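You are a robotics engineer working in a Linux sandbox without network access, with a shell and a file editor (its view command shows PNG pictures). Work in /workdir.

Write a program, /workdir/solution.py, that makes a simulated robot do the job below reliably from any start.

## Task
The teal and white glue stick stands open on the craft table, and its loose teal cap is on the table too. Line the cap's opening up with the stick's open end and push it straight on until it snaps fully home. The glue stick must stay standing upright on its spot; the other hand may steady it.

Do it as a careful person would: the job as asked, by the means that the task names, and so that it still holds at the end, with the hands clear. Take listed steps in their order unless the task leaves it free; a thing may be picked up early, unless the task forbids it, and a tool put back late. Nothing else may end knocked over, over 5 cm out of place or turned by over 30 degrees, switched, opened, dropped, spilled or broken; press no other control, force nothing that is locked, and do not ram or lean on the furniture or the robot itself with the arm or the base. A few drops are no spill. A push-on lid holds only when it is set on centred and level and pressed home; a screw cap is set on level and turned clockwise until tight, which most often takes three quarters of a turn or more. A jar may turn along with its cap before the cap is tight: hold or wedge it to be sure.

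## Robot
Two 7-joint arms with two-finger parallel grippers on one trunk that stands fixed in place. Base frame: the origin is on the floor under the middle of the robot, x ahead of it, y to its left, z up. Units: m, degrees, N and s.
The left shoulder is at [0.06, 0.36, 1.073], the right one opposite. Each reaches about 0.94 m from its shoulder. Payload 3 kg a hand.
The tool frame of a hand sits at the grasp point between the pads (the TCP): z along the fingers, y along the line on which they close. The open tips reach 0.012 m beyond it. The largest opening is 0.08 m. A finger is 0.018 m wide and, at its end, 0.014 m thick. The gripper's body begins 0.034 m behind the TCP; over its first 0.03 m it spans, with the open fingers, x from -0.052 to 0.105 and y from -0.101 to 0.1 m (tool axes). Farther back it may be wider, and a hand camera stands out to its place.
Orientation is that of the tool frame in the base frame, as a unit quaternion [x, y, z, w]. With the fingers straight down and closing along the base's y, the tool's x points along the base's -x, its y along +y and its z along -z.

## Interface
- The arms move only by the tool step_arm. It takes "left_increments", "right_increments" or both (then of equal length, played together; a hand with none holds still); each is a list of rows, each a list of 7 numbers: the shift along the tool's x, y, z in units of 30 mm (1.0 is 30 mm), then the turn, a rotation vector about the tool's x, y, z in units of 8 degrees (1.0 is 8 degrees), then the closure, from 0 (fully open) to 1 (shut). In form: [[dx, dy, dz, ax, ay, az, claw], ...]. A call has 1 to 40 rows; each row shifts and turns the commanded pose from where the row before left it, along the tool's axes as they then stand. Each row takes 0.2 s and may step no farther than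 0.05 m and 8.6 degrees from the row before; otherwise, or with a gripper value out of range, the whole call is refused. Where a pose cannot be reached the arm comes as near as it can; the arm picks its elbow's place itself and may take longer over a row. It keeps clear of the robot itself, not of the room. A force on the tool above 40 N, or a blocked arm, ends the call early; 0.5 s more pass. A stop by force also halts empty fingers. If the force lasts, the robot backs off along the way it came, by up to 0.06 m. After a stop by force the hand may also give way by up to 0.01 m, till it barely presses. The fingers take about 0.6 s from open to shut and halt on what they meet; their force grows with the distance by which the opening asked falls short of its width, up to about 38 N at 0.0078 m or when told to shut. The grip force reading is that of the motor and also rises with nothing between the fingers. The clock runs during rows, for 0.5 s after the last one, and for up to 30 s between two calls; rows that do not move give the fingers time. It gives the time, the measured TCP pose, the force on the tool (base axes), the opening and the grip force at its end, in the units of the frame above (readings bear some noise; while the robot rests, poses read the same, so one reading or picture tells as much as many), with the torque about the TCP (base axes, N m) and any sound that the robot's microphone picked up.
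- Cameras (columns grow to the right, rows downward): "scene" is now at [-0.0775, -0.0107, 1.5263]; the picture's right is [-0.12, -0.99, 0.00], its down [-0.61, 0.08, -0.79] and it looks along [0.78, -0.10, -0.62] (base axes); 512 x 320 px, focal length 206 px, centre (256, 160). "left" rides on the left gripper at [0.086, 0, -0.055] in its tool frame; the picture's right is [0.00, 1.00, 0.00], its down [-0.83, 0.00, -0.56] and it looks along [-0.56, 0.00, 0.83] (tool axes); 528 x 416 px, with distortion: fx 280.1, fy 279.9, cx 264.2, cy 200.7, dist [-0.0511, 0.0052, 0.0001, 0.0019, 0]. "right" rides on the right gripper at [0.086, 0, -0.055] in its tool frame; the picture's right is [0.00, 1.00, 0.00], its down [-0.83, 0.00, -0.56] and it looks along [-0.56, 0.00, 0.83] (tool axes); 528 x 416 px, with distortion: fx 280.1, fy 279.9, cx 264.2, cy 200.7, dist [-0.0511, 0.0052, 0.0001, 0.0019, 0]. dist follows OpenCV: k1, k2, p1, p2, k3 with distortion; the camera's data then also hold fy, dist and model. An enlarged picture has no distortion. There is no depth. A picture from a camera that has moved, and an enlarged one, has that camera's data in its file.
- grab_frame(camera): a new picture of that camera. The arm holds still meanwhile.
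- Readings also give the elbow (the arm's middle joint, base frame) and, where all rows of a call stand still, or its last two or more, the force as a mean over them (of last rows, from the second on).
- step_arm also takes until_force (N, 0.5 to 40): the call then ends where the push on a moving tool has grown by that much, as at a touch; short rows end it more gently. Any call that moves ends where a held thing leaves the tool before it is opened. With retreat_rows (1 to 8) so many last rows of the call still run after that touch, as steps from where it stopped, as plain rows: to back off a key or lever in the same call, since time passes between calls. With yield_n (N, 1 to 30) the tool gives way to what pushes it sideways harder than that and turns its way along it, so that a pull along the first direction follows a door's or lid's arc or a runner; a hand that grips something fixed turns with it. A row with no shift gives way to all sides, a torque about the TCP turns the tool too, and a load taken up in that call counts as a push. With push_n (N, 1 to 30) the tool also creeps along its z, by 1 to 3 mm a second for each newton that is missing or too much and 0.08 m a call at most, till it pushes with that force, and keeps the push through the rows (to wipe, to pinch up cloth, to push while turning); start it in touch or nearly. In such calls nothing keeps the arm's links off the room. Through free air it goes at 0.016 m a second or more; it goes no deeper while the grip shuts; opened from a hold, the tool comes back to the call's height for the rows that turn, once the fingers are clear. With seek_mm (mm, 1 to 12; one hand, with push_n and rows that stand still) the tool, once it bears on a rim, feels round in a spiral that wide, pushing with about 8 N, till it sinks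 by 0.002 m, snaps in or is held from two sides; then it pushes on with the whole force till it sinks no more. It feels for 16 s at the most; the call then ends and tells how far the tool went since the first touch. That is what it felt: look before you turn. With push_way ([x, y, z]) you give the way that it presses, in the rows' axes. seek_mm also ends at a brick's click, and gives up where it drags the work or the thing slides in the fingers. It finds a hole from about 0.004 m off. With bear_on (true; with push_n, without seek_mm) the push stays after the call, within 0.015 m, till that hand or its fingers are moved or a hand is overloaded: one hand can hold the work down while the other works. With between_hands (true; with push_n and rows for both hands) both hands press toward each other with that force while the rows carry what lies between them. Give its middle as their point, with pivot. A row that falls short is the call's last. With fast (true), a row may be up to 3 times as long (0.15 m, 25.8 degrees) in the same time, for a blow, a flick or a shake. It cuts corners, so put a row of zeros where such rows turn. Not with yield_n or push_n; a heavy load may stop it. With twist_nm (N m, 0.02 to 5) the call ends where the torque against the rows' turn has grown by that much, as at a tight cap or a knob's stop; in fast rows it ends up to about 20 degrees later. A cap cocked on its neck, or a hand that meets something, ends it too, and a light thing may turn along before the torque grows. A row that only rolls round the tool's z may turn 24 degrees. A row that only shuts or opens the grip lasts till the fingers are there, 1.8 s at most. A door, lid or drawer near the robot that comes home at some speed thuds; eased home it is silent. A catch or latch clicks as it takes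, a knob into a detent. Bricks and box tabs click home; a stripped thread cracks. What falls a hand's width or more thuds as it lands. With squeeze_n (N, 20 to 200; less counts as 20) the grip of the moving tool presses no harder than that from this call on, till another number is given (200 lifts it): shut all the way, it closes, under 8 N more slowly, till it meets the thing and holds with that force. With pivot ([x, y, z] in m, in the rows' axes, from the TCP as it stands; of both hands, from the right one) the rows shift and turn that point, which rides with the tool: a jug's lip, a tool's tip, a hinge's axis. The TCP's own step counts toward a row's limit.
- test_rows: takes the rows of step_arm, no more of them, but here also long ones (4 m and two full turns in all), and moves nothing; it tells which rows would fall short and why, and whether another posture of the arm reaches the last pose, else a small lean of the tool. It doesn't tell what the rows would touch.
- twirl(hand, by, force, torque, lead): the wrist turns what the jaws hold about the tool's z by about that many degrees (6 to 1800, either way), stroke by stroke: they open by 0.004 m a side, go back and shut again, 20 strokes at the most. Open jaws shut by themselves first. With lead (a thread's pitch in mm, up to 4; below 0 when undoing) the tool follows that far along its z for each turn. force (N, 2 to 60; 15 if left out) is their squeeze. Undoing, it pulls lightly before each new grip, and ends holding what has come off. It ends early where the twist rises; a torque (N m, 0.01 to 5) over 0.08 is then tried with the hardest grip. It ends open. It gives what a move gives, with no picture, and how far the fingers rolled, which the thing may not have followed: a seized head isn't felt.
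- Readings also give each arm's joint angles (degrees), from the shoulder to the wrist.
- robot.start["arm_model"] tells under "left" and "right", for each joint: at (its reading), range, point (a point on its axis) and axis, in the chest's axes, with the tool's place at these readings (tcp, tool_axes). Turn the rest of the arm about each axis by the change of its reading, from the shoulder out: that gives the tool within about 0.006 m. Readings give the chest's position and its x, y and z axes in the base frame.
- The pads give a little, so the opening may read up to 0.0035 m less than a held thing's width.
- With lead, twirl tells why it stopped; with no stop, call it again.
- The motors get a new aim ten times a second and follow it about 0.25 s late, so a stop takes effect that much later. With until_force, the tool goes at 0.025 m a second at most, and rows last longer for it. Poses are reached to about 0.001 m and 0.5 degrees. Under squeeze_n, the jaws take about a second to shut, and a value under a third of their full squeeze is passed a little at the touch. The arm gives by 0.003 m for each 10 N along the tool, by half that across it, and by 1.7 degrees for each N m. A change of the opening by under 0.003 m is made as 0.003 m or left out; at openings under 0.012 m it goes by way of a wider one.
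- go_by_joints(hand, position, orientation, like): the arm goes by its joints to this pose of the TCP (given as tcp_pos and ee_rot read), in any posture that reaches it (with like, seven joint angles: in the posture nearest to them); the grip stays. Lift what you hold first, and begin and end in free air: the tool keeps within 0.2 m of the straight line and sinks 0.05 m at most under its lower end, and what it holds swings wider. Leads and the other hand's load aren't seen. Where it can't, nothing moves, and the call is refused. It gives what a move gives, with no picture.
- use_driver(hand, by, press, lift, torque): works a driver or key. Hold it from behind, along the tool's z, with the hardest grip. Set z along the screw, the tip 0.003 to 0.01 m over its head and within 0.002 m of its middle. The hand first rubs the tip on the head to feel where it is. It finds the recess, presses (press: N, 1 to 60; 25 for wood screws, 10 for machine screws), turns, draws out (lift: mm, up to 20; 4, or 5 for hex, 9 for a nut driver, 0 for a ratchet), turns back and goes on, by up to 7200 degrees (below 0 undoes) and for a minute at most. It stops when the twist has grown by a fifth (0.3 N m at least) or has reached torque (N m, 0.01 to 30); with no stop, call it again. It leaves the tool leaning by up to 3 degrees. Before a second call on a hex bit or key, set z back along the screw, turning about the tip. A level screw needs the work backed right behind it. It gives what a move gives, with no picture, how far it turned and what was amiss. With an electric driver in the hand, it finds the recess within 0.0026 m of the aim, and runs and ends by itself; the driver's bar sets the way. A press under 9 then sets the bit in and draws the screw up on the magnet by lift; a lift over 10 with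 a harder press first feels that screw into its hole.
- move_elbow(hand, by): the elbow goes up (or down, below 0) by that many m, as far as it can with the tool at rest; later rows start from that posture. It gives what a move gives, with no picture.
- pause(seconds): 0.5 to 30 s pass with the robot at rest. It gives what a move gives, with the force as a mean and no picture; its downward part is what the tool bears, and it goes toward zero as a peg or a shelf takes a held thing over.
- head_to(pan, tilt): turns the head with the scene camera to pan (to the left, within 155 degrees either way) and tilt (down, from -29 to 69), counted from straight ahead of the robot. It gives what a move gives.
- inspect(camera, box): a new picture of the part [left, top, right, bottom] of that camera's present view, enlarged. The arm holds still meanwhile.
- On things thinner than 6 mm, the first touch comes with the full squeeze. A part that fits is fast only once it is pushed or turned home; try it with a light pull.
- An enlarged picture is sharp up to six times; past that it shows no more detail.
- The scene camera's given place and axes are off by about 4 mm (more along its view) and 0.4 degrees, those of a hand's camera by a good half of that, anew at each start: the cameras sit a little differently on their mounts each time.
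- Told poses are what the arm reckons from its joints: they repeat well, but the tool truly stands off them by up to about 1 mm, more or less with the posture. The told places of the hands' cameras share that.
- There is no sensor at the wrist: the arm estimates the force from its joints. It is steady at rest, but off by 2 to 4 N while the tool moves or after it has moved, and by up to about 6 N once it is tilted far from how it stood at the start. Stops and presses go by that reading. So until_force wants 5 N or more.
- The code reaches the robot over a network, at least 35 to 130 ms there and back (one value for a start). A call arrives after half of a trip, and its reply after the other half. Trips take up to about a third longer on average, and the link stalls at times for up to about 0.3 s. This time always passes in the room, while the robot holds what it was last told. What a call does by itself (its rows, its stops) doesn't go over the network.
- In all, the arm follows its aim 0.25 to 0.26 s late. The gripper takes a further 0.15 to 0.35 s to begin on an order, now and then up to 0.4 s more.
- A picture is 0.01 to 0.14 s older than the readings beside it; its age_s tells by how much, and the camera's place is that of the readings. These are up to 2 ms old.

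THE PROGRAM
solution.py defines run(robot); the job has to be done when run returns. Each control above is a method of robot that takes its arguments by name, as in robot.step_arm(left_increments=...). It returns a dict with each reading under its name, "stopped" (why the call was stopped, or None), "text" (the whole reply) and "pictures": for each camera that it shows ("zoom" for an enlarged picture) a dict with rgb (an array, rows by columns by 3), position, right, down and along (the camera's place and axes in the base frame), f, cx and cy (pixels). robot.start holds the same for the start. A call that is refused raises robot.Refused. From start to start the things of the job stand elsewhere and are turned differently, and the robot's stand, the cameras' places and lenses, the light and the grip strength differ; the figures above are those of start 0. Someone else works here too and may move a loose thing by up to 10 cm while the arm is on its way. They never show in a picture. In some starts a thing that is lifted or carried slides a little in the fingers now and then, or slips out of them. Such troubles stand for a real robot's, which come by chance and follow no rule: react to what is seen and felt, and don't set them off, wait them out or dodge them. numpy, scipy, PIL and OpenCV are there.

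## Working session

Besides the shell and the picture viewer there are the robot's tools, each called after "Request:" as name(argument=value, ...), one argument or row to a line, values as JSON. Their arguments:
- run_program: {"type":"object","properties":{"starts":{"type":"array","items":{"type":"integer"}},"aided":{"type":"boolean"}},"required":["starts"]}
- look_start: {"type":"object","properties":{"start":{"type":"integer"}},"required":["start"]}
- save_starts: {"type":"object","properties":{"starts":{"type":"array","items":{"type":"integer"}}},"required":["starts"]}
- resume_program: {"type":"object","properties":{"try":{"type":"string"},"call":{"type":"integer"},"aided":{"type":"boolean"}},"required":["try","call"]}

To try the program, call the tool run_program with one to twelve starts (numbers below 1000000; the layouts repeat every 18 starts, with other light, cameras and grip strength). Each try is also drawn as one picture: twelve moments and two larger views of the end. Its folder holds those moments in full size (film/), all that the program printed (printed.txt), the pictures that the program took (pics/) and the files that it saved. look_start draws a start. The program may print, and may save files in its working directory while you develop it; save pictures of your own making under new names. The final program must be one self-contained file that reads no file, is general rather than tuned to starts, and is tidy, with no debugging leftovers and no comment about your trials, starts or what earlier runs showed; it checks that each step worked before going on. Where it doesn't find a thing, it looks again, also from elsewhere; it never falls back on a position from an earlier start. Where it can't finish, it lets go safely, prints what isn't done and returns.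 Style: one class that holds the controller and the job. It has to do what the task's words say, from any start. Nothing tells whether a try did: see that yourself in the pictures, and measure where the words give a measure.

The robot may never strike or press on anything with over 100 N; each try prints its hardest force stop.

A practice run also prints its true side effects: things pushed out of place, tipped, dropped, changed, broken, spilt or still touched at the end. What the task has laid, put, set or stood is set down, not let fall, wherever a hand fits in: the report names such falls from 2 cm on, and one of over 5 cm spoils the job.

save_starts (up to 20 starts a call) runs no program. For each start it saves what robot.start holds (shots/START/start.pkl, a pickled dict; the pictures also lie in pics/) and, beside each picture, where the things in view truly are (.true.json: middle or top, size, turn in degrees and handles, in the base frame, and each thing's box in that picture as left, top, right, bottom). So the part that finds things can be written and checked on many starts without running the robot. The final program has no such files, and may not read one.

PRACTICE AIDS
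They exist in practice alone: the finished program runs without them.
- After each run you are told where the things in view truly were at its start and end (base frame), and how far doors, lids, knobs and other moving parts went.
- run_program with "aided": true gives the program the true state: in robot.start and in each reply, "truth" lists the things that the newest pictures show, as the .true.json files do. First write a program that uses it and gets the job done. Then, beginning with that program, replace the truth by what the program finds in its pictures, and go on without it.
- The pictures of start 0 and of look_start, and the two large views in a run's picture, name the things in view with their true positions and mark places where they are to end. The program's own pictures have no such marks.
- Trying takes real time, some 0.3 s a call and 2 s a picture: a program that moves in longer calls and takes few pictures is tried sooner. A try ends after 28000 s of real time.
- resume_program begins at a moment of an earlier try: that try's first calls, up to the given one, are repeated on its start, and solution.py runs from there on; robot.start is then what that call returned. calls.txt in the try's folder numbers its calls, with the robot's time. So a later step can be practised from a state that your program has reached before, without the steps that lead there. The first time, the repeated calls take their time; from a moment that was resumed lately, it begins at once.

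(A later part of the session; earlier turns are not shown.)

Request:
run_program(
  starts=[40111,52346,77780,123457,234569,345679,456791,567893,678911,789122,891235,912348],
)

```text
start 40111: the program ran to its end; ended at 56 s after 42 calls; force stops 0; side effects: none; picture: runs/011_start40111/film.png
truly, at the start (base frame, m): teal glue stick middle [0.79, 0.226, 0.796], turned -160.0 degrees; glue stick cap middle [0.78, -0.1, 0.773], turned -90.0 degrees; middle table drawer middle [0.77, 0.0, 0.66], slid to 0.0 (shut 0.0, open 0.32); folded white sheet middle [0.964, -0.012, 0.762], its own corners [[1.017, 0.101, 0.76], [1.057, -0.103, 0.76], [1.056, -0.104, 0.761], [1.013, 0.102, 0.761]], 52% lying open; red mechanical pencil middle [1.003, -0.187, 0.764], turned 114.0 degrees; teal glue stick knob middle [0.79, 0.226, 0.767], turned to -0.0 degrees (shut 0.0, open 540.0)
truly, at the end (base frame, m): teal glue stick middle [0.79, 0.226, 0.796], turned -160.0 degrees; glue stick cap middle [0.79, 0.226, 0.836], turned -68.0 degrees; teal glue stick knob middle [0.79, 0.226, 0.767], turned to -0.0 degrees (shut 0.0, open 540.0)
truly, parts that move: middle table drawer slides from 0 (shut) to 320 (open) mm: 0 at the start, 0 to 0 on the way, 0 at the end; teal glue stick knob turns from 0 (shut) to 540 (open) degrees: -0 at the start, -0 to -0 on the way, -0 at the end; right table drawer slides from 0 (shut) to 320 (open) mm: 0 at the start, 0 to 0 on the way, 0 at the end; left table drawer slides from 0 (shut) to 320 (open) mm: -0 at the start, -0 to -0 on the way, -0 at the end; lamp head turns from 0 (shut) to 45 (open) degrees: 0 at the start, 0 to 0 on the way, 0 at the end
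The cap is snapped home and the stick stands.

start 52346: the program ran to its end; ended at 247 s after 180 calls; force stops 0; side effects: none; picture: runs/011_start52346/film.png
truly, at the start (base frame, m): teal glue stick middle [0.633, 0.131, 0.796], turned -20.0 degrees; teal glue stick knob middle [0.633, 0.131, 0.767], turned to -0.0 degrees (shut 0.0, open 540.0); glue stick cap middle [0.78, -0.1, 0.773], turned -90.0 degrees
truly, at the end (base frame, m): teal glue stick middle [0.633, 0.131, 0.796], turned -20.0 degrees; glue stick cap middle [0.633, 0.131, 0.836], turned -111.0 degrees; teal glue stick knob middle [0.633, 0.131, 0.767], turned to -0.0 degrees (shut 0.0, open 540.0)
truly, parts that move: teal glue stick knob turns from 0 (shut) to 540 (open) degrees: -0 at the start, -0 to -0 on the way, -0 at the end; middle table drawer slides from 0 (shut) to 320 (open) mm: 0 at the start, 0 to 0 on the way, 0 at the end; right table drawer slides from 0 (shut) to 320 (open) mm: 0 at the start, 0 to 0 on the way, 0 at the end; left table drawer slides from 0 (shut) to 320 (open) mm: -0 at the start, -0 to -0 on the way, -0 at the end; pencil button slides from 0 (shut) to 2 (open) mm: -0 at the start, -0 to -0 on the way, -0 at the end
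Setback: the right hand was stopped on its way: stopped in row 12 (right hand): the held thing left the tool; the commanded pose is now the measured one
Setback: the right hand was stopped on its way: stopped in row 21 (right hand): the held thing left the tool; the commanded pose is now the measured one
Setback: the left hand was stopped on its way: stopped in row 10 (left hand): the held thing left the tool; the commanded pose is now the measured one
Setback: the cap cannot be made out between the fingers
The cap is snapped home and the stick stands.

start 77780: the program ran to its end; ended at 48 s after 38 calls; force stops 0; side effects: none; picture: runs/011_start77780/film.png
truly, at the start (base frame, m): teal glue stick middle [0.633, 0.131, 0.796], turned -20.0 degrees; glue stick cap middle [0.78, -0.1, 0.773], turned -90.0 degrees; teal glue stick knob middle [0.633, 0.131, 0.767], turned to -0.0 degrees (shut 0.0, open 540.0); lamp head middle [0.934, 0.357, 1.208], turned to 0.0 degrees (shut 0.0, open 45.0); green paper offcut middle [0.885, 0.275, 0.761], its own corners [[0.865, 0.304, 0.761], [0.895, 0.241, 0.762], [0.905, 0.246, 0.762], [0.876, 0.309, 0.761]], 100% lying open; middle table drawer middle [0.77, 0.0, 0.66], slid to 0.0 (shut 0.0, open 0.32)
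truly, at the end (base frame, m): teal glue stick middle [0.633, 0.132, 0.796], turned -20.0 degrees; glue stick cap middle [0.633, 0.132, 0.836], turned -69.0 degrees; teal glue stick knob middle [0.633, 0.132, 0.767], turned to -0.0 degrees (shut 0.0, open 540.0)
truly, parts that move: teal glue stick knob turns from 0 (shut) to 540 (open) degrees: -0 at the start, -0 to -0 on the way, -0 at the end; lamp head turns from 0 (shut) to 45 (open) degrees: 0 at the start, 0 to 0 on the way, 0 at the end; middle table drawer slides from 0 (shut) to 320 (open) mm: 0 at the start, 0 to 0 on the way, 0 at the end; right table drawer slides from 0 (shut) to 320 (open) mm: 0 at the start, 0 to 0 on the way, 0 at the end; left table drawer slides from 0 (shut) to 320 (open) mm: -0 at the start, -0 to -0 on the way, -0 at the end
The cap is snapped home and the stick stands.

start 123457: the program ran to its end; ended at 62 s after 49 calls; force stops 0; side effects: none; picture: runs/011_start123457/film.png
truly, at the start (base frame, m): teal glue stick middle [0.841, 0.292, 0.796], turned 61.0 degrees; glue stick cap middle [0.78, -0.1, 0.773], turned -90.0 degrees
truly, at the end (base frame, m): teal glue stick middle [0.84, 0.292, 0.796], turned 61.0 degrees; glue stick cap middle [0.84, 0.292, 0.836], turned -63.0 degrees
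truly, parts that move: middle table drawer slides from 0 (shut) to 320 (open) mm: 0 at the start, 0 to 0 on the way, 0 at the end; teal glue stick knob turns from 0 (shut) to 540 (open) degrees: -0 at the start, -0 to -0 on the way, -0 at the end; right table drawer slides from 0 (shut) to 320 (open) mm: 0 at the start, 0 to 0 on the way, 0 at the end; left table drawer slides from 0 (shut) to 320 (open) mm: -0 at the start, -0 to -0 on the way, -0 at the end; lamp head turns from 0 (shut) to 45 (open) degrees: 0 at the start, 0 to 0 on the way, 0 at the end
The cap is snapped home and the stick stands.

start 234569: the program ran to its end; ended at 46 s after 40 calls; force stops 0; side effects: none; picture: runs/011_start234569/film.png
truly, at the start (base frame, m): teal glue stick middle [0.646, -0.046, 0.796], turned 165.0 degrees; teal glue stick knob middle [0.646, -0.046, 0.767], turned to -0.0 degrees (shut 0.0, open 540.0); glue stick cap middle [0.73, -0.1, 0.773], turned -90.0 degrees
truly, at the end (base frame, m): teal glue stick middle [0.645, -0.046, 0.796], turned 165.0 degrees; glue stick cap middle [0.645, -0.046, 0.836], turned -73.0 degrees; lamp head middle [0.884, 0.357, 1.208], turned to 0.0 degrees (shut 0.0, open 45.0)
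truly, parts that move: teal glue stick knob turns from 0 (shut) to 540 (open) degrees: -0 at the start, -0 to -0 on the way, -0 at the end; lamp head turns from 0 (shut) to 45 (open) degrees: 0 at the start, 0 to 0 on the way, 0 at the end; middle table drawer slides from 0 (shut) to 320 (open) mm: 0 at the start, 0 to 0 on the way, 0 at the end; right table drawer slides from 0 (shut) to 320 (open) mm: 0 at the start, 0 to 0 on the way, 0 at the end
The cap is snapped home and the stick stands.

start 345679: the program ran to its end; ended at 59 s after 46 calls; force stops 0; side effects: none; picture: runs/011_start345679/film.png
truly, at the start (base frame, m): teal glue stick middle [0.79, 0.226, 0.796], turned -160.0 degrees; teal glue stick knob middle [0.79, 0.226, 0.767], turned to -0.0 degrees (shut 0.0, open 540.0); lamp head middle [0.934, 0.357, 1.208], turned to 0.0 degrees (shut 0.0, open 45.0); glue stick cap middle [0.78, -0.1, 0.773], turned -90.0 degrees; green paper offcut middle [0.885, 0.275, 0.761], its own corners [[0.865, 0.304, 0.761], [0.895, 0.241, 0.762], [0.905, 0.246, 0.762], [0.876, 0.309, 0.761]], 100% lying open
truly, at the end (base frame, m): teal glue stick middle [0.789, 0.226, 0.796], turned -160.0 degrees; glue stick cap middle [0.789, 0.226, 0.836], turned -68.0 degrees; teal glue stick knob middle [0.789, 0.226, 0.767], turned to -0.0 degrees (shut 0.0, open 540.0)
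truly, parts that move: teal glue stick knob turns from 0 (shut) to 540 (open) degrees: -0 at the start, -0 to -0 on the way, -0 at the end; lamp head turns from 0 (shut) to 45 (open) degrees: 0 at the start, 0 to 0 on the way, 0 at the end; middle table drawer slides from 0 (shut) to 320 (open) mm: 0 at the start, 0 to 0 on the way, 0 at the end; right table drawer slides from 0 (shut) to 320 (open) mm: 0 at the start, 0 to 0 on the way, 0 at the end; left table drawer slides from 0 (shut) to 320 (open) mm: -0 at the start, -0 to -0 on the way, -0 at the end
The cap is snapped home and the stick stands.

start 456791: the program ran to its end; ended at 53 s after 45 calls; force stops 0; side effects: none; picture: runs/011_start456791/film.png
truly, at the start (base frame, m): teal glue stick middle [0.722, -0.057, 0.796], turned -135.0 degrees; teal glue stick knob middle [0.722, -0.057, 0.767], turned to -0.0 degrees (shut 0.0, open 540.0); glue stick cap middle [0.78, -0.05, 0.773], turned -90.0 degrees
truly, at the end (base frame, m): teal glue stick middle [0.722, -0.059, 0.796], turned -135.0 degrees
truly, parts that move: teal glue stick knob turns from 0 (shut) to 540 (open) degrees: -0 at the start, -0 to -0 on the way, -0 at the end; middle table drawer slides from 0 (shut) to 320 (open) mm: 0 at the start, 0 to 0 on the way, 0 at the end; right table drawer slides from 0 (shut) to 320 (open) mm: 0 at the start, 0 to 0 on the way, 0 at the end
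The cap is snapped home and the stick stands.

start 567893: the program ran to its end; ended at 52 s after 43 calls; force stops 0; side effects: none; picture: runs/011_start567893/film.png
truly, at the start (base frame, m): teal glue stick middle [0.646, -0.046, 0.796], turned 165.0 degrees; teal glue stick knob middle [0.646, -0.046, 0.767], turned to -0.0 degrees (shut 0.0, open 540.0); glue stick cap middle [0.73, -0.1, 0.773], turned -90.0 degrees
truly, at the end (base frame, m): teal glue stick middle [0.646, -0.046, 0.796], turned 165.0 degrees; glue stick cap middle [0.646, -0.046, 0.836], turned -73.0 degrees; lamp head middle [0.884, 0.357, 1.208], turned to 0.0 degrees (shut 0.0, open 45.0)
truly, parts that move: teal glue stick knob turns from 0 (shut) to 540 (open) degrees: -0 at the start, -0 to -0 on the way, -0 at the end; lamp head turns from 0 (shut) to 45 (open) degrees: 0 at the start, 0 to 0 on the way, 0 at the end; middle table drawer slides from 0 (shut) to 320 (open) mm: 0 at the start, 0 to 0 on the way, 0 at the end; right table drawer slides from 0 (shut) to 320 (open) mm: 0 at the start, 0 to 0 on the way, 0 at the end
The cap is snapped home and the stick stands.

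start 678911: the program ran to its end; ended at 47 s after 40 calls; force stops 0; side effects: none; picture: runs/011_start678911/film.png
truly, at the start (base frame, m): teal glue stick middle [0.722, -0.057, 0.796], turned -135.0 degrees; teal glue stick knob middle [0.722, -0.057, 0.767], turned to -0.0 degrees (shut 0.0, open 540.0); glue stick cap middle [0.78, -0.05, 0.773], turned -90.0 degrees
truly, at the end (base frame, m): teal glue stick middle [0.721, -0.057, 0.796], turned -135.0 degrees
truly, parts that move: teal glue stick knob turns from 0 (shut) to 540 (open) degrees: -0 at the start, -0 to -0 on the way, -0 at the end; middle table drawer slides from 0 (shut) to 320 (open) mm: 0 at the start, 0 to 0 on the way, 0 at the end; right table drawer slides from 0 (shut) to 320 (open) mm: 0 at the start, 0 to 0 on the way, 0 at the end
The cap is snapped home and the stick stands.

start 789122: the program ran to its end; ended at 47 s after 37 calls; force stops 0; side effects: none; picture: runs/011_start789122/film.png
truly, at the start (base frame, m): teal glue stick middle [0.633, 0.131, 0.796], turned -20.0 degrees; lamp head middle [0.934, 0.357, 1.208], turned to 0.0 degrees (shut 0.0, open 45.0); teal glue stick knob middle [0.633, 0.131, 0.767], turned to -0.0 degrees (shut 0.0, open 540.0); glue stick cap middle [0.78, -0.1, 0.773], turned -90.0 degrees; green paper offcut middle [0.885, 0.275, 0.761], its own corners [[0.865, 0.304, 0.761], [0.895, 0.241, 0.762], [0.906, 0.246, 0.762], [0.876, 0.309, 0.761]], 100% lying open
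truly, at the end (base frame, m): teal glue stick middle [0.633, 0.131, 0.796], turned -20.0 degrees; glue stick cap middle [0.633, 0.131, 0.836], turned -76.0 degrees; teal glue stick knob middle [0.633, 0.131, 0.767], turned to -0.0 degrees (shut 0.0, open 540.0)
truly, parts that move: lamp head turns from 0 (shut) to 45 (open) degrees: 0 at the start, 0 to 0 on the way, 0 at the end; teal glue stick knob turns from 0 (shut) to 540 (open) degrees: -0 at the start, -0 to -0 on the way, -0 at the end; middle table drawer slides from 0 (shut) to 320 (open) mm: 0 at the start, 0 to 0 on the way, 0 at the end; right table drawer slides from 0 (shut) to 320 (open) mm: 0 at the start, 0 to 0 on the way, 0 at the end; left table drawer slides from 0 (shut) to 320 (open) mm: -0 at the start, -0 to -0 on the way, -0 at the end
The cap is snapped home and the stick stands.

start 891235: the program ran to its end; ended at 49 s after 40 calls; force stops 0; side effects: none; picture: runs/011_start891235/film.png
truly, at the start (base frame, m): teal glue stick middle [0.733, -0.073, 0.796], turned 22.0 degrees; teal glue stick knob middle [0.733, -0.073, 0.767], turned to -0.0 degrees (shut 0.0, open 540.0); glue stick cap middle [0.78, -0.1, 0.773], turned -90.0 degrees
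truly, at the end (base frame, m): teal glue stick middle [0.733, -0.074, 0.796], turned 22.0 degrees
truly, parts that move: teal glue stick knob turns from 0 (shut) to 540 (open) degrees: -0 at the start, -0 to -0 on the way, -0 at the end; middle table drawer slides from 0 (shut) to 320 (open) mm: 0 at the start, 0 to 0 on the way, 0 at the end; right table drawer slides from 0 (shut) to 320 (open) mm: 0 at the start, 0 to 0 on the way, 0 at the end
The cap is snapped home and the stick stands.

start 912348: the program ran to its end; ended at 51 s after 40 calls; force stops 0; side effects: none; picture: runs/011_start912348/film.png
truly, at the start (base frame, m): teal glue stick middle [0.65, -0.119, 0.796], turned 94.0 degrees; teal glue stick knob middle [0.65, -0.119, 0.767], turned to -0.0 degrees (shut 0.0, open 540.0)
truly, at the end (base frame, m): teal glue stick middle [0.65, -0.119, 0.796], turned 94.0 degrees; glue stick cap middle [0.65, -0.119, 0.836], turned -97.0 degrees; teal glue stick knob middle [0.65, -0.119, 0.767], turned to -0.0 degrees (shut 0.0, open 540.0)
truly, parts that move: teal glue stick knob turns from 0 (shut) to 540 (open) degrees: -0 at the start, -0 to -0 on the way, -0 at the end; middle table drawer slides from 0 (shut) to 320 (open) mm: 0 at the start, 0 to 0 on the way, 0 at the end; right table drawer slides from 0 (shut) to 320 (open) mm: 0 at the start, 0 to 0 on the way, 0 at the end
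The cap is snapped home and the stick stands.
```

```bash
cd /workdir && wc -l core.py && cat core.py | sed -n 1,420p
```

```text
876 core.py
"""Picks up the loose cap and presses it onto the standing glue stick."""
from types import SimpleNamespace

import cv2
import numpy as np
from scipy import ndimage
from scipy.spatial.transform import Rotation

UP = np.array([0.0, 0.0, 1.0])
HANDS = ("left", "right")

# Turned profiles, from the foot up: radius, height, colour of the face that follows.
TEAL, WHITE, CREASE = 0, 1, 2
STICK = np.array([
    (0.01245, 0.0000, TEAL), (0.01285, 0.0123, WHITE), (0.0129, 0.0150, TEAL),
    (0.0129, 0.0263, WHITE), (0.0129, 0.0460, TEAL), (0.0129, 0.0602, WHITE),
    (0.01255, 0.0622, WHITE), (0.01094, 0.0622, WHITE), (0.01087, 0.0723, WHITE), (0.0, 0.0723, WHITE)])
CAP = np.array([(0.01256, 0.0, TEAL), (0.01256, 0.0246, TEAL), (0.01154, 0.026, TEAL), (0.0, 0.026, TEAL)])
UPTURNED_CAP = np.array([(0.01154, 0.0, TEAL), (0.01256, 0.0014, TEAL), (0.01256, 0.026, WHITE),
                         (0.011, 0.026, TEAL), (0.0, 0.026, TEAL)])
RADIUS, STICK_HEIGHT, SEAT_HEIGHT, CAP_HEIGHT = 0.0125, 0.0723, 0.0628, 0.026
CAPPED = np.vstack([STICK[:6], CAP + (0, SEAT_HEIGHT, 0)])
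TABLE_HEIGHT = 0.76     # nominal; measured again in every close look

# The hand, in its tool frame. Boxes are (low corner, high corner).
CAMERA_AT = np.array([0.086, 0.0, -0.055])
CAMERA_AXES = np.array([[0.0, -0.827, -0.563], [1.0, 0.0, 0.0], [0.0, -0.563, 0.827]])
HAND_BOXES = np.array([
    [(-0.024, -0.104, -0.060), (0.024, 0.104, -0.034)],     # body, front
    [(-0.032, -0.104, -0.130), (0.032, 0.104, -0.060)],     # body, rear
    [(-0.052, -0.017, -0.082), (-0.028, 0.017, -0.043)],    # box on the back
    [(0.073, -0.013, -0.084), (0.110, 0.013, -0.049)],      # camera
    [(0.030, -0.006, -0.100), (0.085, 0.006, -0.068)],      # camera strut
    [(-0.011, -0.048, -0.034), (0.011, 0.048, -0.012)],     # finger roots, half open
    [(-0.009, -0.036, -0.012), (0.009, 0.036, 0.012)]])     # finger tips, half open
WRIST_BEHIND, WRIST_ASIDE, ARM_LENGTH = 0.207, 0.088, 0.719
OPEN, HALF_OPEN, SHUT = 0.0, 0.48, 1.0
GRIP_FORCE = 30
GRIP_HEIGHT = 0.019     # of the TCP over the cap's rim
TRAVEL_HEIGHT = 0.115   # of the TCP over the table; a held cap clears the stick
HOVER = 0.025           # of the cap's rim over the neck while both are measured
MOST_PUSH = 30.0
TILTS = np.arange(-45.0, 31, 5)     # the hand clears the table at these
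# Aims for successive touches on the neck, as (ahead, sideways), with a fresh look before each group.
TOUCHES = 0.0003 * np.array([[(0, 0), (0.5, 0), (-0.5, 0)], [(0, 0), (1, 0), (-1, 0)], [(0.5, 1), (0.5, -1), (2, 0)],
                             [(-0.5, 1), (-0.5, -1), (-2, 0)], [(3, 0), (-3, 0), (0, 0)]])
ROUNDS = 16


class GlueStickCapper:
    """Controller and job. A hand's pose is (position, yaw, tilt): the jaws always close
    level, yaw is the heading away from the camera and tilt swings the fingers that way."""

    def __init__(self, robot):
        self.robot = robot
        self.state = robot.start
        chest = np.array(robot.start["chest position"])
        self.shoulder = {h: chest + robot.start["arm_model"][h]["point"][1] for h in HANDS}
        self.aim = {h: self.tool(h) for h in HANDS}
        self.yaw = {h: 0.0 for h in HANDS}
        self.tilt = {h: 0.0 for h in HANDS}
        self.claw = {h: OPEN for h in HANDS}
        self.mount = {h: np.zeros(3) for h in HANDS + ("scene",)}
        self.white = {c: self.white_balance(p["rgb"]) for c, p in robot.start["pictures"].items()}
        self.table = TABLE_HEIGHT
        self.stick = None
        self.cap = None
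        self.grip = None
        self.views = []
        self.snapped = False
        self.presses = 0

    # ---------------------------------------------------------------- geometry

    @staticmethod
    def unit(v):
        return v / np.maximum(np.linalg.norm(v, axis=-1, keepdims=True), 1e-12)

    @staticmethod
    def frame(yaw, tilt):
        return Rotation.from_euler("ZY", [yaw, 180 - tilt], degrees=True).as_matrix()

    @staticmethod
    def heading(yaw):
        return np.array([np.cos(np.radians(yaw)), np.sin(np.radians(yaw)), 0.0])

    @staticmethod
    def angle(axes, other_axes):
        return np.degrees(Rotation.from_matrix(axes.T @ other_axes).magnitude())

    def pitch(self, axis, yaw):
        """How far an axis leans from upright, in the sense in which a hand at this yaw tilts."""
        return np.degrees(np.arctan2(-axis @ self.heading(yaw), axis[2]))

    def basis(self, axis):
        first = self.unit(np.cross(axis, np.eye(3)[np.argmin(np.abs(axis))]))
        return np.column_stack([first, np.cross(axis, first), axis])

    def bearing(self, hand, point):
        way = point - self.shoulder[hand]
        return np.degrees(np.arctan2(way[1], way[0]))

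    def slack(self, hand, position, axes):
        """How much farther the arm could stretch than this pose needs."""
        way = self.shoulder[hand] - position + WRIST_BEHIND * axes[:, 2]
        along = way @ axes[:, 2]
        return ARM_LENGTH - np.hypot(along, np.linalg.norm(way - along * axes[:, 2]) - WRIST_ASIDE)

    def clearance(self, position, axes):
        """The gap between the stick and a hand that comes straight down to this pose."""
        heights = np.arange(STICK_HEIGHT - RADIUS / 2, -0.06, -0.005)
        column = (self.stick + np.outer(heights, UP) - position) @ axes
        outside = np.maximum(HAND_BOXES[:, :1] - column, column - HAND_BOXES[:, 1:]).clip(0)
        return np.linalg.norm(outside, axis=2).min() - RADIUS

    # ------------------------------------------------------------------ motion

    def tool(self, hand):
        return (np.array(self.state[f"{hand}_tcp_pos"]),
                Rotation.from_quat(self.state[f"{hand}_ee_rot"]).as_matrix())

    def rows(self, hand, poses):
        position, axes = self.aim[hand]
        rows = []
        for next_position, next_axes in poses:
            turn = Rotation.from_matrix(axes.T @ next_axes).as_rotvec(degrees=True)
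            rows.append(np.r_[(next_position - position) @ axes / 0.03, turn / 8, self.claw[hand]].tolist())
            position, axes = next_position, next_axes
        return rows

    def path(self, hand, waypoints, step, turn=7.0):
        """Poses through the waypoints, drawn in toward the shoulder where they are out of reach."""
        position, yaw, tilt = self.aim[hand][0], self.yaw[hand], self.tilt[hand]
        poses = []
        for goal, goal_yaw, goal_tilt in waypoints:
            count = int(np.ceil(max(np.linalg.norm(goal - position) / step,
                                    np.hypot(goal_yaw - yaw, goal_tilt - tilt) / turn, 1e-6)))
            for share in np.arange(1, count + 1) / count:
                axes = self.frame(yaw + share * (goal_yaw - yaw), tilt + share * (goal_tilt - tilt))
                point = position + share * (goal - position)
                if share < 1:
                    short = max(0.0, 0.005 - self.slack(hand, point, axes))
                    point = point + 1.2 * short * self.unit((self.shoulder[hand] - point) * [1, 1, 0])
                poses.append((point, axes))
            position, yaw, tilt = goal, goal_yaw, goal_tilt
        return poses

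    def play(self, hand, poses, **options):
        """Runs the poses; returns why the arm stopped early, or None."""
        for first in range(0, len(poses), 40):
            part = poses[first:first + 40]
            self.state = self.robot.step_arm(**{f"{hand}_increments": self.rows(hand, part)}, **options)
            self.aim[hand] = part[-1]
            self.snapped |= "snap" in str(self.state.get("heard"))
            if self.state["stopped"]:
                self.resume(hand, part)
                return self.state["stopped"]
        return None

    def resume(self, hand, poses):
        """Takes the pose where the arm is as the one that later rows start from."""
        position, axes = self.tool(hand)
        if max(self.angle(axes, planned) for _, planned in poses) < 1.5:
            axes = poses[-1][1]
        self.aim[hand] = position, axes
        heading = np.degrees(np.arctan2(-axes[0, 1], axes[1, 1]))
        straight_out = self.bearing(hand, position) + (45 if hand == "right" else -45)
        self.yaw[hand] = straight_out + (heading - straight_out + 180) % 360 - 180
        self.tilt[hand] = np.degrees(np.arctan2(-axes[2, 0], -axes[2, 2]))

    def move(self, hand, *waypoints, step=0.035, **options):
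        poses = self.path(hand, waypoints, step)
        self.yaw[hand], self.tilt[hand] = waypoints[-1][1:]
        return self.play(hand, poses + poses[-1:], **options)

    def shift(self, hand, by, **options):
        return self.move(hand, (self.aim[hand][0] + by, self.yaw[hand], self.tilt[hand]), **options)

    def travel(self, hand, position, yaw, tilt, step=0.035):
        """Goes up, over and down to a pose, passing above the stick."""
        here, lowest = self.aim[hand][0], self.table + TRAVEL_HEIGHT
        waypoints = [(position, yaw, tilt)]
        if np.linalg.norm((position - here)[:2]) > 0.01:
            if position[2] < lowest - 1e-3:
                waypoints.insert(0, (np.r_[position[:2], lowest], yaw, tilt))
            if here[2] < lowest - 1e-3:
                waypoints.insert(0, (np.r_[here[:2], lowest], self.yaw[hand], self.tilt[hand]))
        for _ in range(2):
            stopped = self.move(hand, *waypoints, step=step)
            if stopped:
                raise RuntimeError(f"the {hand} hand was stopped on its way: {stopped}")
            reached, axes = self.tool(hand)
            if np.linalg.norm(reached - position) < 0.004 and self.angle(axes, self.aim[hand][1]) < 2:
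                return
            self.resume(hand, [self.aim[hand]])
            waypoints = waypoints[-1:]
        raise RuntimeError(f"the {hand} hand cannot reach where it has to go")

    def set_claw(self, hand, closure, **options):
        self.claw[hand] = closure
        self.play(hand, [self.aim[hand]] * 4, **options)

    def park(self, hand):
        spot = self.shoulder[hand] * [1, 1.1, 0] + [0.42, 0, self.table + 0.28]
        if np.linalg.norm(self.aim[hand][0] - spot) > 0.02:
            self.travel(hand, spot, 0.0, 0.0)

    # ---------------------------------------------------------------- pictures

    @staticmethod
    def white_balance(rgb):
        pixels = rgb[::3, ::3].reshape(-1, 3).astype(np.float32)
        ratios = pixels / np.maximum(pixels[:, 1:2], 1)
        grey = (np.abs(ratios - 1) < 0.25).all(1) & (pixels[:, 1] > 20) & (pixels[:, 1] < 130)
        return np.median(ratios[grey], 0) if grey.any() else np.ones(3, np.float32)

    def view(self, camera, picture):
        axes = Rotation.from_matrix(np.column_stack([picture[k] for k in ("right", "down", "along")])).as_matrix()
        image = picture["rgb"].astype(np.float32) / self.white[camera]
        red, green, blue = np.moveaxis(cv2.GaussianBlur(image, (0, 0), 0.6), 2, 0)
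        depth = (green - red) / (green + 12)
        hue = (blue - red) / np.maximum(green - red, 1)
        teal = ((depth - 0.12) / 0.2).clip(0, 1) * ((0.5 - np.abs(hue - 0.95)) / 0.15).clip(0, 1)
        return SimpleNamespace(
            camera=camera, eye=np.array(picture["position"]) + axes @ self.mount[camera], axes=axes,
            focal=np.array([picture["f"], picture.get("fy", picture["f"])]),
            centre=np.array([picture["cx"], picture["cy"]]) - 0.5, size=np.array(image.shape[1::-1]),
            dist=np.array(picture.get("dist", np.zeros(5)), float), image=image, teal=teal,
            glare=((np.minimum(green, blue) - 150) / 40).clip(0, 1) * (1 - teal))

    def wide(self, camera):
        return self.view(camera, self.robot.grab_frame(camera=camera)["pictures"][camera])

    def lens(self, camera):
        """The camera as it stands now, without taking a picture."""
        if camera not in HANDS:
            return self.wide(camera)
        lens = self.view(camera, self.robot.start["pictures"][camera])
        position, axes = self.tool(camera)
        lens.axes = axes @ CAMERA_AXES
        lens.eye = position + axes @ CAMERA_AT + lens.axes @ self.mount[camera]
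        return lens

    def zoom(self, camera, points, margin):
        """An enlarged picture of the points and a margin round them; None if they are out of view."""
        lens = self.lens(camera)
        pixels = self.project(lens, points)
        pad = margin * lens.focal[0] / np.linalg.norm(points.mean(0) - lens.eye)
        half = np.maximum(np.ptp(pixels, axis=0) / 2 + pad, lens.size / 12)
        middle = (pixels.min(0) + pixels.max(0)) / 2
        if (middle < 5).any() or (middle > lens.size - 5).any():
            return None
        box = np.r_[(middle - half).clip(0), np.minimum(middle + half, lens.size)].round().astype(int)
        return self.view(camera, self.robot.inspect(camera=camera, box=box.tolist())["pictures"]["zoom"])

    @staticmethod
    def project(view, points):
        local = (points - view.eye) @ view.axes
        x, y = np.moveaxis(local[..., :2] / np.maximum(local[..., 2:], 1e-3), -1, 0)
        k1, k2, p1, p2, k3 = view.dist
        r2 = np.minimum(x * x + y * y, 3.0)
        scale = 1 + r2 * (k1 + r2 * (k2 + r2 * k3))
        return view.centre + view.focal * np.stack([x * scale + 2 * p1 * x * y + p2 * (r2 + 2 * x * x),
                                                    y * scale + 2 * p2 * x * y + p1 * (r2 + 2 * y * y)], -1)

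    @staticmethod
    def ray(view, pixel):
        """The line of sight through a pixel, one unit long along the camera's axis."""
        flat = ((pixel - view.centre) / view.focal).reshape(1, 1, 2)
        return view.axes @ np.r_[cv2.undistortPoints(flat, np.eye(3), view.dist).ravel(), 1.0]

    def at_height(self, view, pixel, height):
        ray = self.ray(view, pixel)
        return view.eye + ray * (height - view.eye[2]) / min(ray[2], -1e-3)

    @staticmethod
    def sample(image, pixels):
        pixels = pixels.astype(np.float32)
        return cv2.remap(image, pixels[..., 0], pixels[..., 1], cv2.INTER_LINEAR, borderMode=cv2.BORDER_REPLICATE)

    # ------------------------------------------------ matching shapes to pictures

    def rings(self, shape, foot, axis):
        angles = np.linspace(0, 2 * np.pi, 24, endpoint=False)
        circle = np.column_stack([np.cos(angles), np.sin(angles)]) @ self.basis(axis)[:, :2].T
        return foot + shape[:, 0, None, None] * circle + shape[:, 1, None, None] * axis

    def match(self, view, shape, foot, axis, span):
        """Slides the shape's colour pattern over the picture by up to span metres.
        Returns the best score (1 is perfect) and the pixel that the foot moves to."""
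        rings = self.project(view, self.rings(shape, foot, axis))
        per_metre = view.focal[0] / max((foot - view.eye) @ view.axes[:, 2], 0.03)
        border, slide = max(2, int(0.003 * per_metre)), max(2, int(span * per_metre))
        corner = np.floor(rings.min((0, 1))).astype(int) - border
        size = np.ceil(rings.max((0, 1))).astype(int) + border + 1 - corner
        if size.max() > 3 * view.size.max():
            return 0.0, self.project(view, foot)
        fine = int(np.ceil(60 / (2 * RADIUS * per_metre)))
        canvas = np.zeros((size[1] * fine, size[0] * fine, 3), np.uint8)
        for i in range(len(shape) - 1):
            corners = (rings[i:i + 2].reshape(-1, 2) - corner + 0.5) * fine - 0.5
            paint = (1, 0, 1) if shape[i, 2] == TEAL else (0, 1, 1)
            cv2.fillConvexPoly(canvas, cv2.convexHull((corners * 16).astype(np.int32)), paint, shift=4)
        teal, white, body = cv2.split(cv2.resize(canvas.astype(np.float32), size.tolist(), interpolation=cv2.INTER_AREA))
        rest = (cv2.dilate(body, np.ones((2 * border + 1,) * 2, np.uint8)) - teal).clip(0)

        def mean_under(image, mask):
            window = cv2.warpAffine(image, np.c_[np.eye(2), slide - corner], (size + 2 * slide).tolist())
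            return cv2.matchTemplate(window, mask ** 2 / max((mask ** 2).sum(), 1), cv2.TM_CCORR)

        inside = mean_under(view.teal, teal)
        scores = inside - mean_under(view.teal, rest)
        if white.any():
            red = np.ascontiguousarray(view.image[..., 0])
            scores *= (2.5 - 2.5 * mean_under(red, teal) / (mean_under(red, white) + 1)).clip(0, 1)
        else:
            scores += (5 * inside).clip(0, 1) * (0.7 * mean_under(view.glare, teal) - 0.3 * mean_under(view.glare, rest))
        _, score, _, best = cv2.minMaxLoc(scores)
        return score, self.project(view, foot) + best - slide

    @staticmethod
    def pierces(shape, eye, points):
        """Whether the lines of sight through the points cut the body (all in the body's frame)."""
        way = points - eye
        nearest = -(way[:, :2] @ eye[:2]) / np.maximum((way[:, :2] ** 2).sum(1), 1e-12)
        rise = np.where(np.abs(way[:, 2]) < 1e-9, 1e-9, way[:, 2])
        hit = np.zeros(len(points), bool)
        for (r0, h0, _), (r1, h1, _) in zip(shape, shape[1:]):
            if h1 - h0 > 1e-3:
                ends = np.sort([(h0 + 2e-4 - eye[2]) / rise, (h1 - 2e-4 - eye[2]) / rise], axis=0)
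                inside = eye + way * nearest.clip(*ends)[:, None]
                hit |= np.hypot(inside[:, 0], inside[:, 1]) < min(r0, r1) - 4e-4
        return hit

    def outline(self, shape, eye):
        """The edges seen from the eye, in the body's frame: points, tangents,
        directions toward the side that has the edge's colour, and that colour."""
        radius, height = shape[:, 0], shape[:, 1]
        slope = np.vstack([[1.0, 0.0], self.unit(np.diff(shape[:, :2], axis=0))])
        colour = np.r_[shape[0, 2], shape[:, 2]]
        angles = np.radians(np.arange(0, 360, 4))
        out = np.column_stack([np.cos(angles), np.sin(angles), 0 * angles])
        edges = []

        def add(points, tangents, inward, kind, keep):
            edges.append([np.broadcast_to(a, points.shape)[keep] for a in (points, tangents, inward)]
                         + [np.full(keep.sum(), kind)])

        for i in range(len(shape) - 1):
            ring, tangents = radius[i] * out + height[i] * UP, np.cross(UP, out)
            sight = self.unit(eye - ring)
            below, above = [(sight * (s[1] * out - s[0] * UP)).sum(1) for s in slope[i:i + 2]]
            down, up = -slope[i, 0] * out - slope[i, 1] * UP, slope[i + 1, 0] * out + slope[i + 1, 1] * UP
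            free = ~self.pierces(shape, eye, ring)
            add(ring, tangents, down, colour[i], (below > 0) & (above < 0) & free)
            add(ring, tangents, up, colour[i + 1], (below < 0) & (above > 0) & free)
            if colour[i] != colour[i + 1]:
                facing = (below > 0.3 * np.hypot(sight[:, 0], sight[:, 1])) & (above > 0)
                add(ring, tangents, down if colour[i] == TEAL else up, TEAL, facing)
            elif radius[i + 1] == 0:
                add(ring, tangents, up, CREASE, (below > 0) & (above > 0.1))
            length, distance = height[i + 1] - height[i], np.hypot(eye[0], eye[1])
            if length > 0.003 and distance > 1.5 * radius[i]:
                share = np.arange(0.0008, length - 0.0005, 0.0008)[:, None] / length
                for side in (-1, 1):
                    angle = np.arctan2(eye[1], eye[0]) + side * np.arccos(radius[i] / distance)
                    flank = np.array([np.cos(angle), np.sin(angle), 0])
                    line = (radius[i] + share * (radius[i + 1] - radius[i])) * flank + (height[i] + share * length) * UP
                    add(line, UP, -flank, colour[i + 1], ~self.pierces(shape, eye, line))
        return [np.concatenate(part) for part in zip(*edges)]

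    def find_edges(self, view, shape, foot, axes, reach):
        """Looks for each edge of the shape within reach pixels across it."""
        points, tangents, inward, kind = self.outline(shape, (view.eye - foot) @ axes)
        pixels = self.project(view, foot + points @ axes.T)
        along = self.unit(self.project(view, foot + (points + 1e-4 * tangents) @ axes.T) - pixels)
        across = along[:, ::-1] * [-1, 1]
        step = self.project(view, foot + (points + 1e-4 * inward) @ axes.T) - pixels
        across *= np.sign((step * across).sum(1, keepdims=True))
        shown = ((pixels > 4) & (pixels < view.size - 5)).all(1)
        if shown.sum() < 30:
            return None
        points, pixels, along, across, kind = (a[shown] for a in (points, pixels, along, across, kind[:, None]))
        offsets = np.arange(-reach - 4, reach + 4.1, 0.5)
        lines = pixels[:, None] + offsets[:, None] * across[:, None]
        profiles = np.mean([self.sample(view.image, lines + k * along[:, None]) for k in range(-2, 3)], 0)
        change = 2 * ndimage.gaussian_filter1d(profiles, 2.0, axis=1, order=1)[:, 7:-7]
        offsets, strength = offsets[7:-7], np.linalg.norm(change, axis=2)
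        fitting = np.select([kind == TEAL, kind == WHITE],
                            [2 * (change[..., 1] - change[..., 0]), change.sum(2) / 1.7], strength)
        merit = np.minimum(fitting, 12) * (1 - 0.5 * (offsets / reach) ** 2) + 0.1 * fitting
        peak = (strength[:, 1:-1] >= strength[:, 2:]) & (strength[:, 1:-1] >= strength[:, :-2])
        row, best = np.arange(len(points)), np.where(peak, merit[:, 1:-1], -1).argmax(1) + 1
        before, top, after = (strength[row, best + k] for k in (-1, 0, 1))
        offset = offsets[best] + 0.25 * (before - after) / np.minimum(before - 2 * top + after, -1e-6)
        found = peak[row, best - 1] & (fitting[row, best] > 3)
        if found.sum() < 30:
            return None
        return SimpleNamespace(points=points[found], pixels=(pixels + offset[:, None] * across)[found],
                               across=across[found], weight=np.minimum(top[found] / 15, 1), sought=len(points))

    def fit(self, view, shape, foot, axis, lean=0.004, height=0.02, reaches=(12, 8, 5, 3, 2)):
        """Moves the shape onto the picture's edges. lean (radians) and height (m) say how far its
        axis and its height may be off. The result's quality is the share of edges that agree."""
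        axes = self.basis(axis)
        firmness = np.diag(1 / np.array([0.02, 0.02, height, lean, lean]) ** 2)
        total = np.zeros(5)
        for reach in reaches:
            edges = self.find_edges(view, shape, foot, axes, reach)
            if edges is None:
                return SimpleNamespace(foot=foot, axis=axis, quality=0.0)

            def turned(x):
                return Rotation.from_rotvec(axes[:, :2] @ x[3:]).as_matrix() @ axes

            def misses(x):
                pixels = self.project(view, foot + x[:3] + edges.points @ turned(x).T)
                return ((pixels - edges.pixels) * edges.across).sum(1)

            x = np.zeros(5)
```

```bash
cd /workdir && cat devtail.py && cat dev_sum.sh && bash dev_sum.sh 011
```

```text
import pickle as _pickle, os as _os, traceback as _tb
_LOG = open('log.txt', 'w')
def L(*a):
    print(*[np.round(x, 2) if isinstance(x, (np.ndarray, float)) else x for x in a], file=_LOG, flush=True)

class Spy:
    def __init__(s, robot):
        s.r = robot; s.start = robot.start; s.Refused = robot.Refused; s.n = 0
    def __getattr__(s, name):
        def call(**kw):
            out = getattr(s.r, name)(**kw); s.n += 1
            if name in ('step_arm', 'pause'):
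                h = 'left' if 'left_increments' in kw else 'right'
                opts = {k: v for k, v in kw.items() if 'increments' not in k}
                extra = {k: v for k, v in out.items() if not k.startswith(('stopped in', 'left', 'right', 'chest', 'head', 'time', 'truth', 'text', 'pictures')) and v}
                L(f'  #{s.n} t={out["time_s"]}', h, np.array(out[h + '_tcp_pos']) * 1000, 'F', out[h + '_contact_force'], 'open', round(out[h + '_opening'] * 1000, 1), out[h + '_finger_force'], opts or '', str(extra)[:330] if extra else '')
            return out
        return call

class Dev(GlueStickCapper):
    fits = []
    def locate(s, view, shape, foot, axis, span, **kw):
        f = super().locate(view, shape, foot, axis, span, **kw)
        L(f'    #{s.robot.n} fit', 'cap' if shape is CAP else 'stick' if shape is STICK else 'capped' if shape is CAPPED else 'other', f.foot * 1000, 'axis', f.axis * 57.3, 'q', f.quality, 'score', f.score)
        s.fits.append((s.robot.n, view.camera, view.eye, view.axes, view.focal, view.centre, len(shape), foot, axis, f.foot, f.axis, f.quality))
        _pickle.dump(s.fits, open('fits.pkl', 'wb'))
        return f
    def survey(s, **k):
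        super().survey(**k); L('SURVEY', s.stick * 1000, s.cap.foot * 1000)
    def plan(s):
        p = super().plan(); L('PLAN', p.hand, round(p.cost, 2), 'take', round(p.take.yaw), p.take.tilt, '' if p.spot is None else ('put', round(p.put.yaw), float(p.put.tilt), p.spot.round(3))); return p
    def study_cap(s, h):
        super().study_cap(h); L('STUDY mount', s.mount[h] * 1000, s.cap.foot * 1000, s.cap.axis)
    def steer(s, h, target, height):
        super().steer(h, target, height)
        s.last = getattr(s, 'now', None); s.now = s.rim(h)
        L('      steer err', (s.rim(h) - target)[:2] * 1000, 'rim z', s.rim(h)[2] * 1000, 'aim', height * 1000)
        if height < s.stick[2] + STICK_HEIGHT - 0.003 and not getattr(s, 'pushing', False):
            hd = s.heading(s.yaw[h]); sd = np.cross(UP, hd); m = s.stick + STICK_HEIGHT * UP
            b, a = (s.last - m) * 1000, (s.now - m) * 1000
            L('PECK', h, 'tilt %.0f before %.2f %.2f after %.2f %.2f depth %.2f' % (s.tilt[h], b @ hd, b @ sd, a @ hd, a @ sd, -a[2]), 'IN' if a[2] < -2 else 'MISS')
    def push_home(s, h):
        s.pushing = True; a = s.rim(h)
        r = super().push_home(h); s.pushing = False
        L('PUSH snapped', s.snapped, 'depth', (s.stick[2] + STICK_HEIGHT - s.rim(h)[2]) * 1000, 'drift', (s.rim(h) - a)[:2] * 1000, 'F', s.state[h + '_contact_force']); return r
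    def fit(s, view, shape, foot, axis, **kw):
        f = super().fit(view, shape, foot, axis, **kw)
        if not kw and shape is CAP and foot[2] > 0.81: L('    seat fit', f.foot * 1000, f.quality)
        return f
    def check_grip(s, h):
        a = s.grip; r = super().check_grip(h)
        L('GRIP change', (s.grip.foot - a.foot) * 1000, (s.grip.axis - a.axis) * 57.3); return r
    def cap_on_stick(s, h):
        r = super().cap_on_stick(h); L('CAPPED', r and ((r.foot - s.stick) * 1000).round(2), r and round(r.quality, 2)); return r
    def next_step(s):
        s.pushing = False
        try:
            return super().next_step()
        except Exception as e:
            L('SETBACK', repr(e)); raise

def run(robot):
    Dev(Spy(robot)).run()
for d in runs/$1*; do f=$d/log.txt; echo "${d##*start}: $(grep PLAN $f | tail -1 | cut -c6-40) | pecks $(grep PECK $f | awk '{printf substr($NF,1,1)}') | $(grep -E 'PUSH' $f | cut -c6-30 | tr '\n' ' ') | $(grep CAPPED $f | cut -c8- | tr '\n' ' ') | $(grep GRIP $f | python3 -c "
import sys,re
v=[[float(x) for x in re.findall(r'-?\d+\.?\d*(?:e[-+]\d+)?',l)] for l in sys.stdin]
print('slide %.1f %.1f'%(max(max(map(abs,x[:3])) for x in v),max(max(map(abs,x[3:])) for x in v)) if v else '')")"; grep SETBACK $f | cut -c1-220; done
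123457: left 1.07 take -33 30.0  | pecks I | snapped True depth 9.7 dr  | [-0.59 -0.18 62.95] 0.75  | slide 0.7 0.1
234569: right 0.19 take 11 10.0  | pecks I | snapped True depth 9.72 d  | [-0.8  -0.21 62.98] 0.96  | slide 0.4 0.0
345679: left 1.06 take -33 30.0  | pecks I | snapped True depth 9.46 d  | [-1.05  0.17 62.77] 0.72  | slide 0.9 0.2
40111: left 1.07 take -33 30.0  | pecks I | snapped True depth 9.65 d  | [-0.71  0.12 63.  ] 0.84  | slide 1.0 0.2
456791: right 2.21 take 33 0.0  | pecks I | snapped True depth 10.11   | [-6.800e-01 -5.000e-02  6.294e+01] 0.95  | slide 0.3 0.3
52346: left 0.0 take -34 10.0  | pecks I | snapped True depth 9.58 d  | None None [-0.26 -0.07 62.82] 0.92  | slide 2.3 0.7
SETBACK RuntimeError('the right hand was stopped on its way: stopped in row 12 (right hand): the held thing left the tool; the commanded pose is now the measured one')
SETBACK RuntimeError('the right hand was stopped on its way: stopped in row 21 (right hand): the held thing left the tool; the commanded pose is now the measured one')
SETBACK RuntimeError('the left hand was stopped on its way: stopped in row 10 (left hand): the held thing left the tool; the commanded pose is now the measured one')
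SETBACK RuntimeError('the cap cannot be made out between the fingers')
567893: right 0.17 take 11 10.0  | pecks I | snapped True depth 9.52 d  | [-6.100e-01 -6.000e-02  6.286e+01] 0.94  | slide 0.4 0.1
678911: right 2.24 take 33 0.0  | pecks I | snapped True depth 9.93 d  | [-0.31 -0.67 62.99] 0.94  | slide 1.5 0.1
77780: right 0.0 take 20 10.0  | pecks I | snapped True depth 9.32 d  | [-0.86 -0.41 62.77] 0.79  | slide 0.8 0.1
789122: right 0.0 take 20 10.0  | pecks I | snapped True depth 9.7 dr  | [-0.24 -0.33 62.79] 0.77  | slide 0.4 0.2
891235: right 2.0 take 0 -5.0  | pecks I | snapped True depth 9.26 d  | [-0.52 -0.08 62.9 ] 0.96  | slide 0.4 0.2
912348: right 0.11 take 30 10.0  | pecks I | snapped True depth 10.14   | [-5.600e-01 -2.000e-02  6.301e+01] 0.94  | slide 0.5 0.3
```

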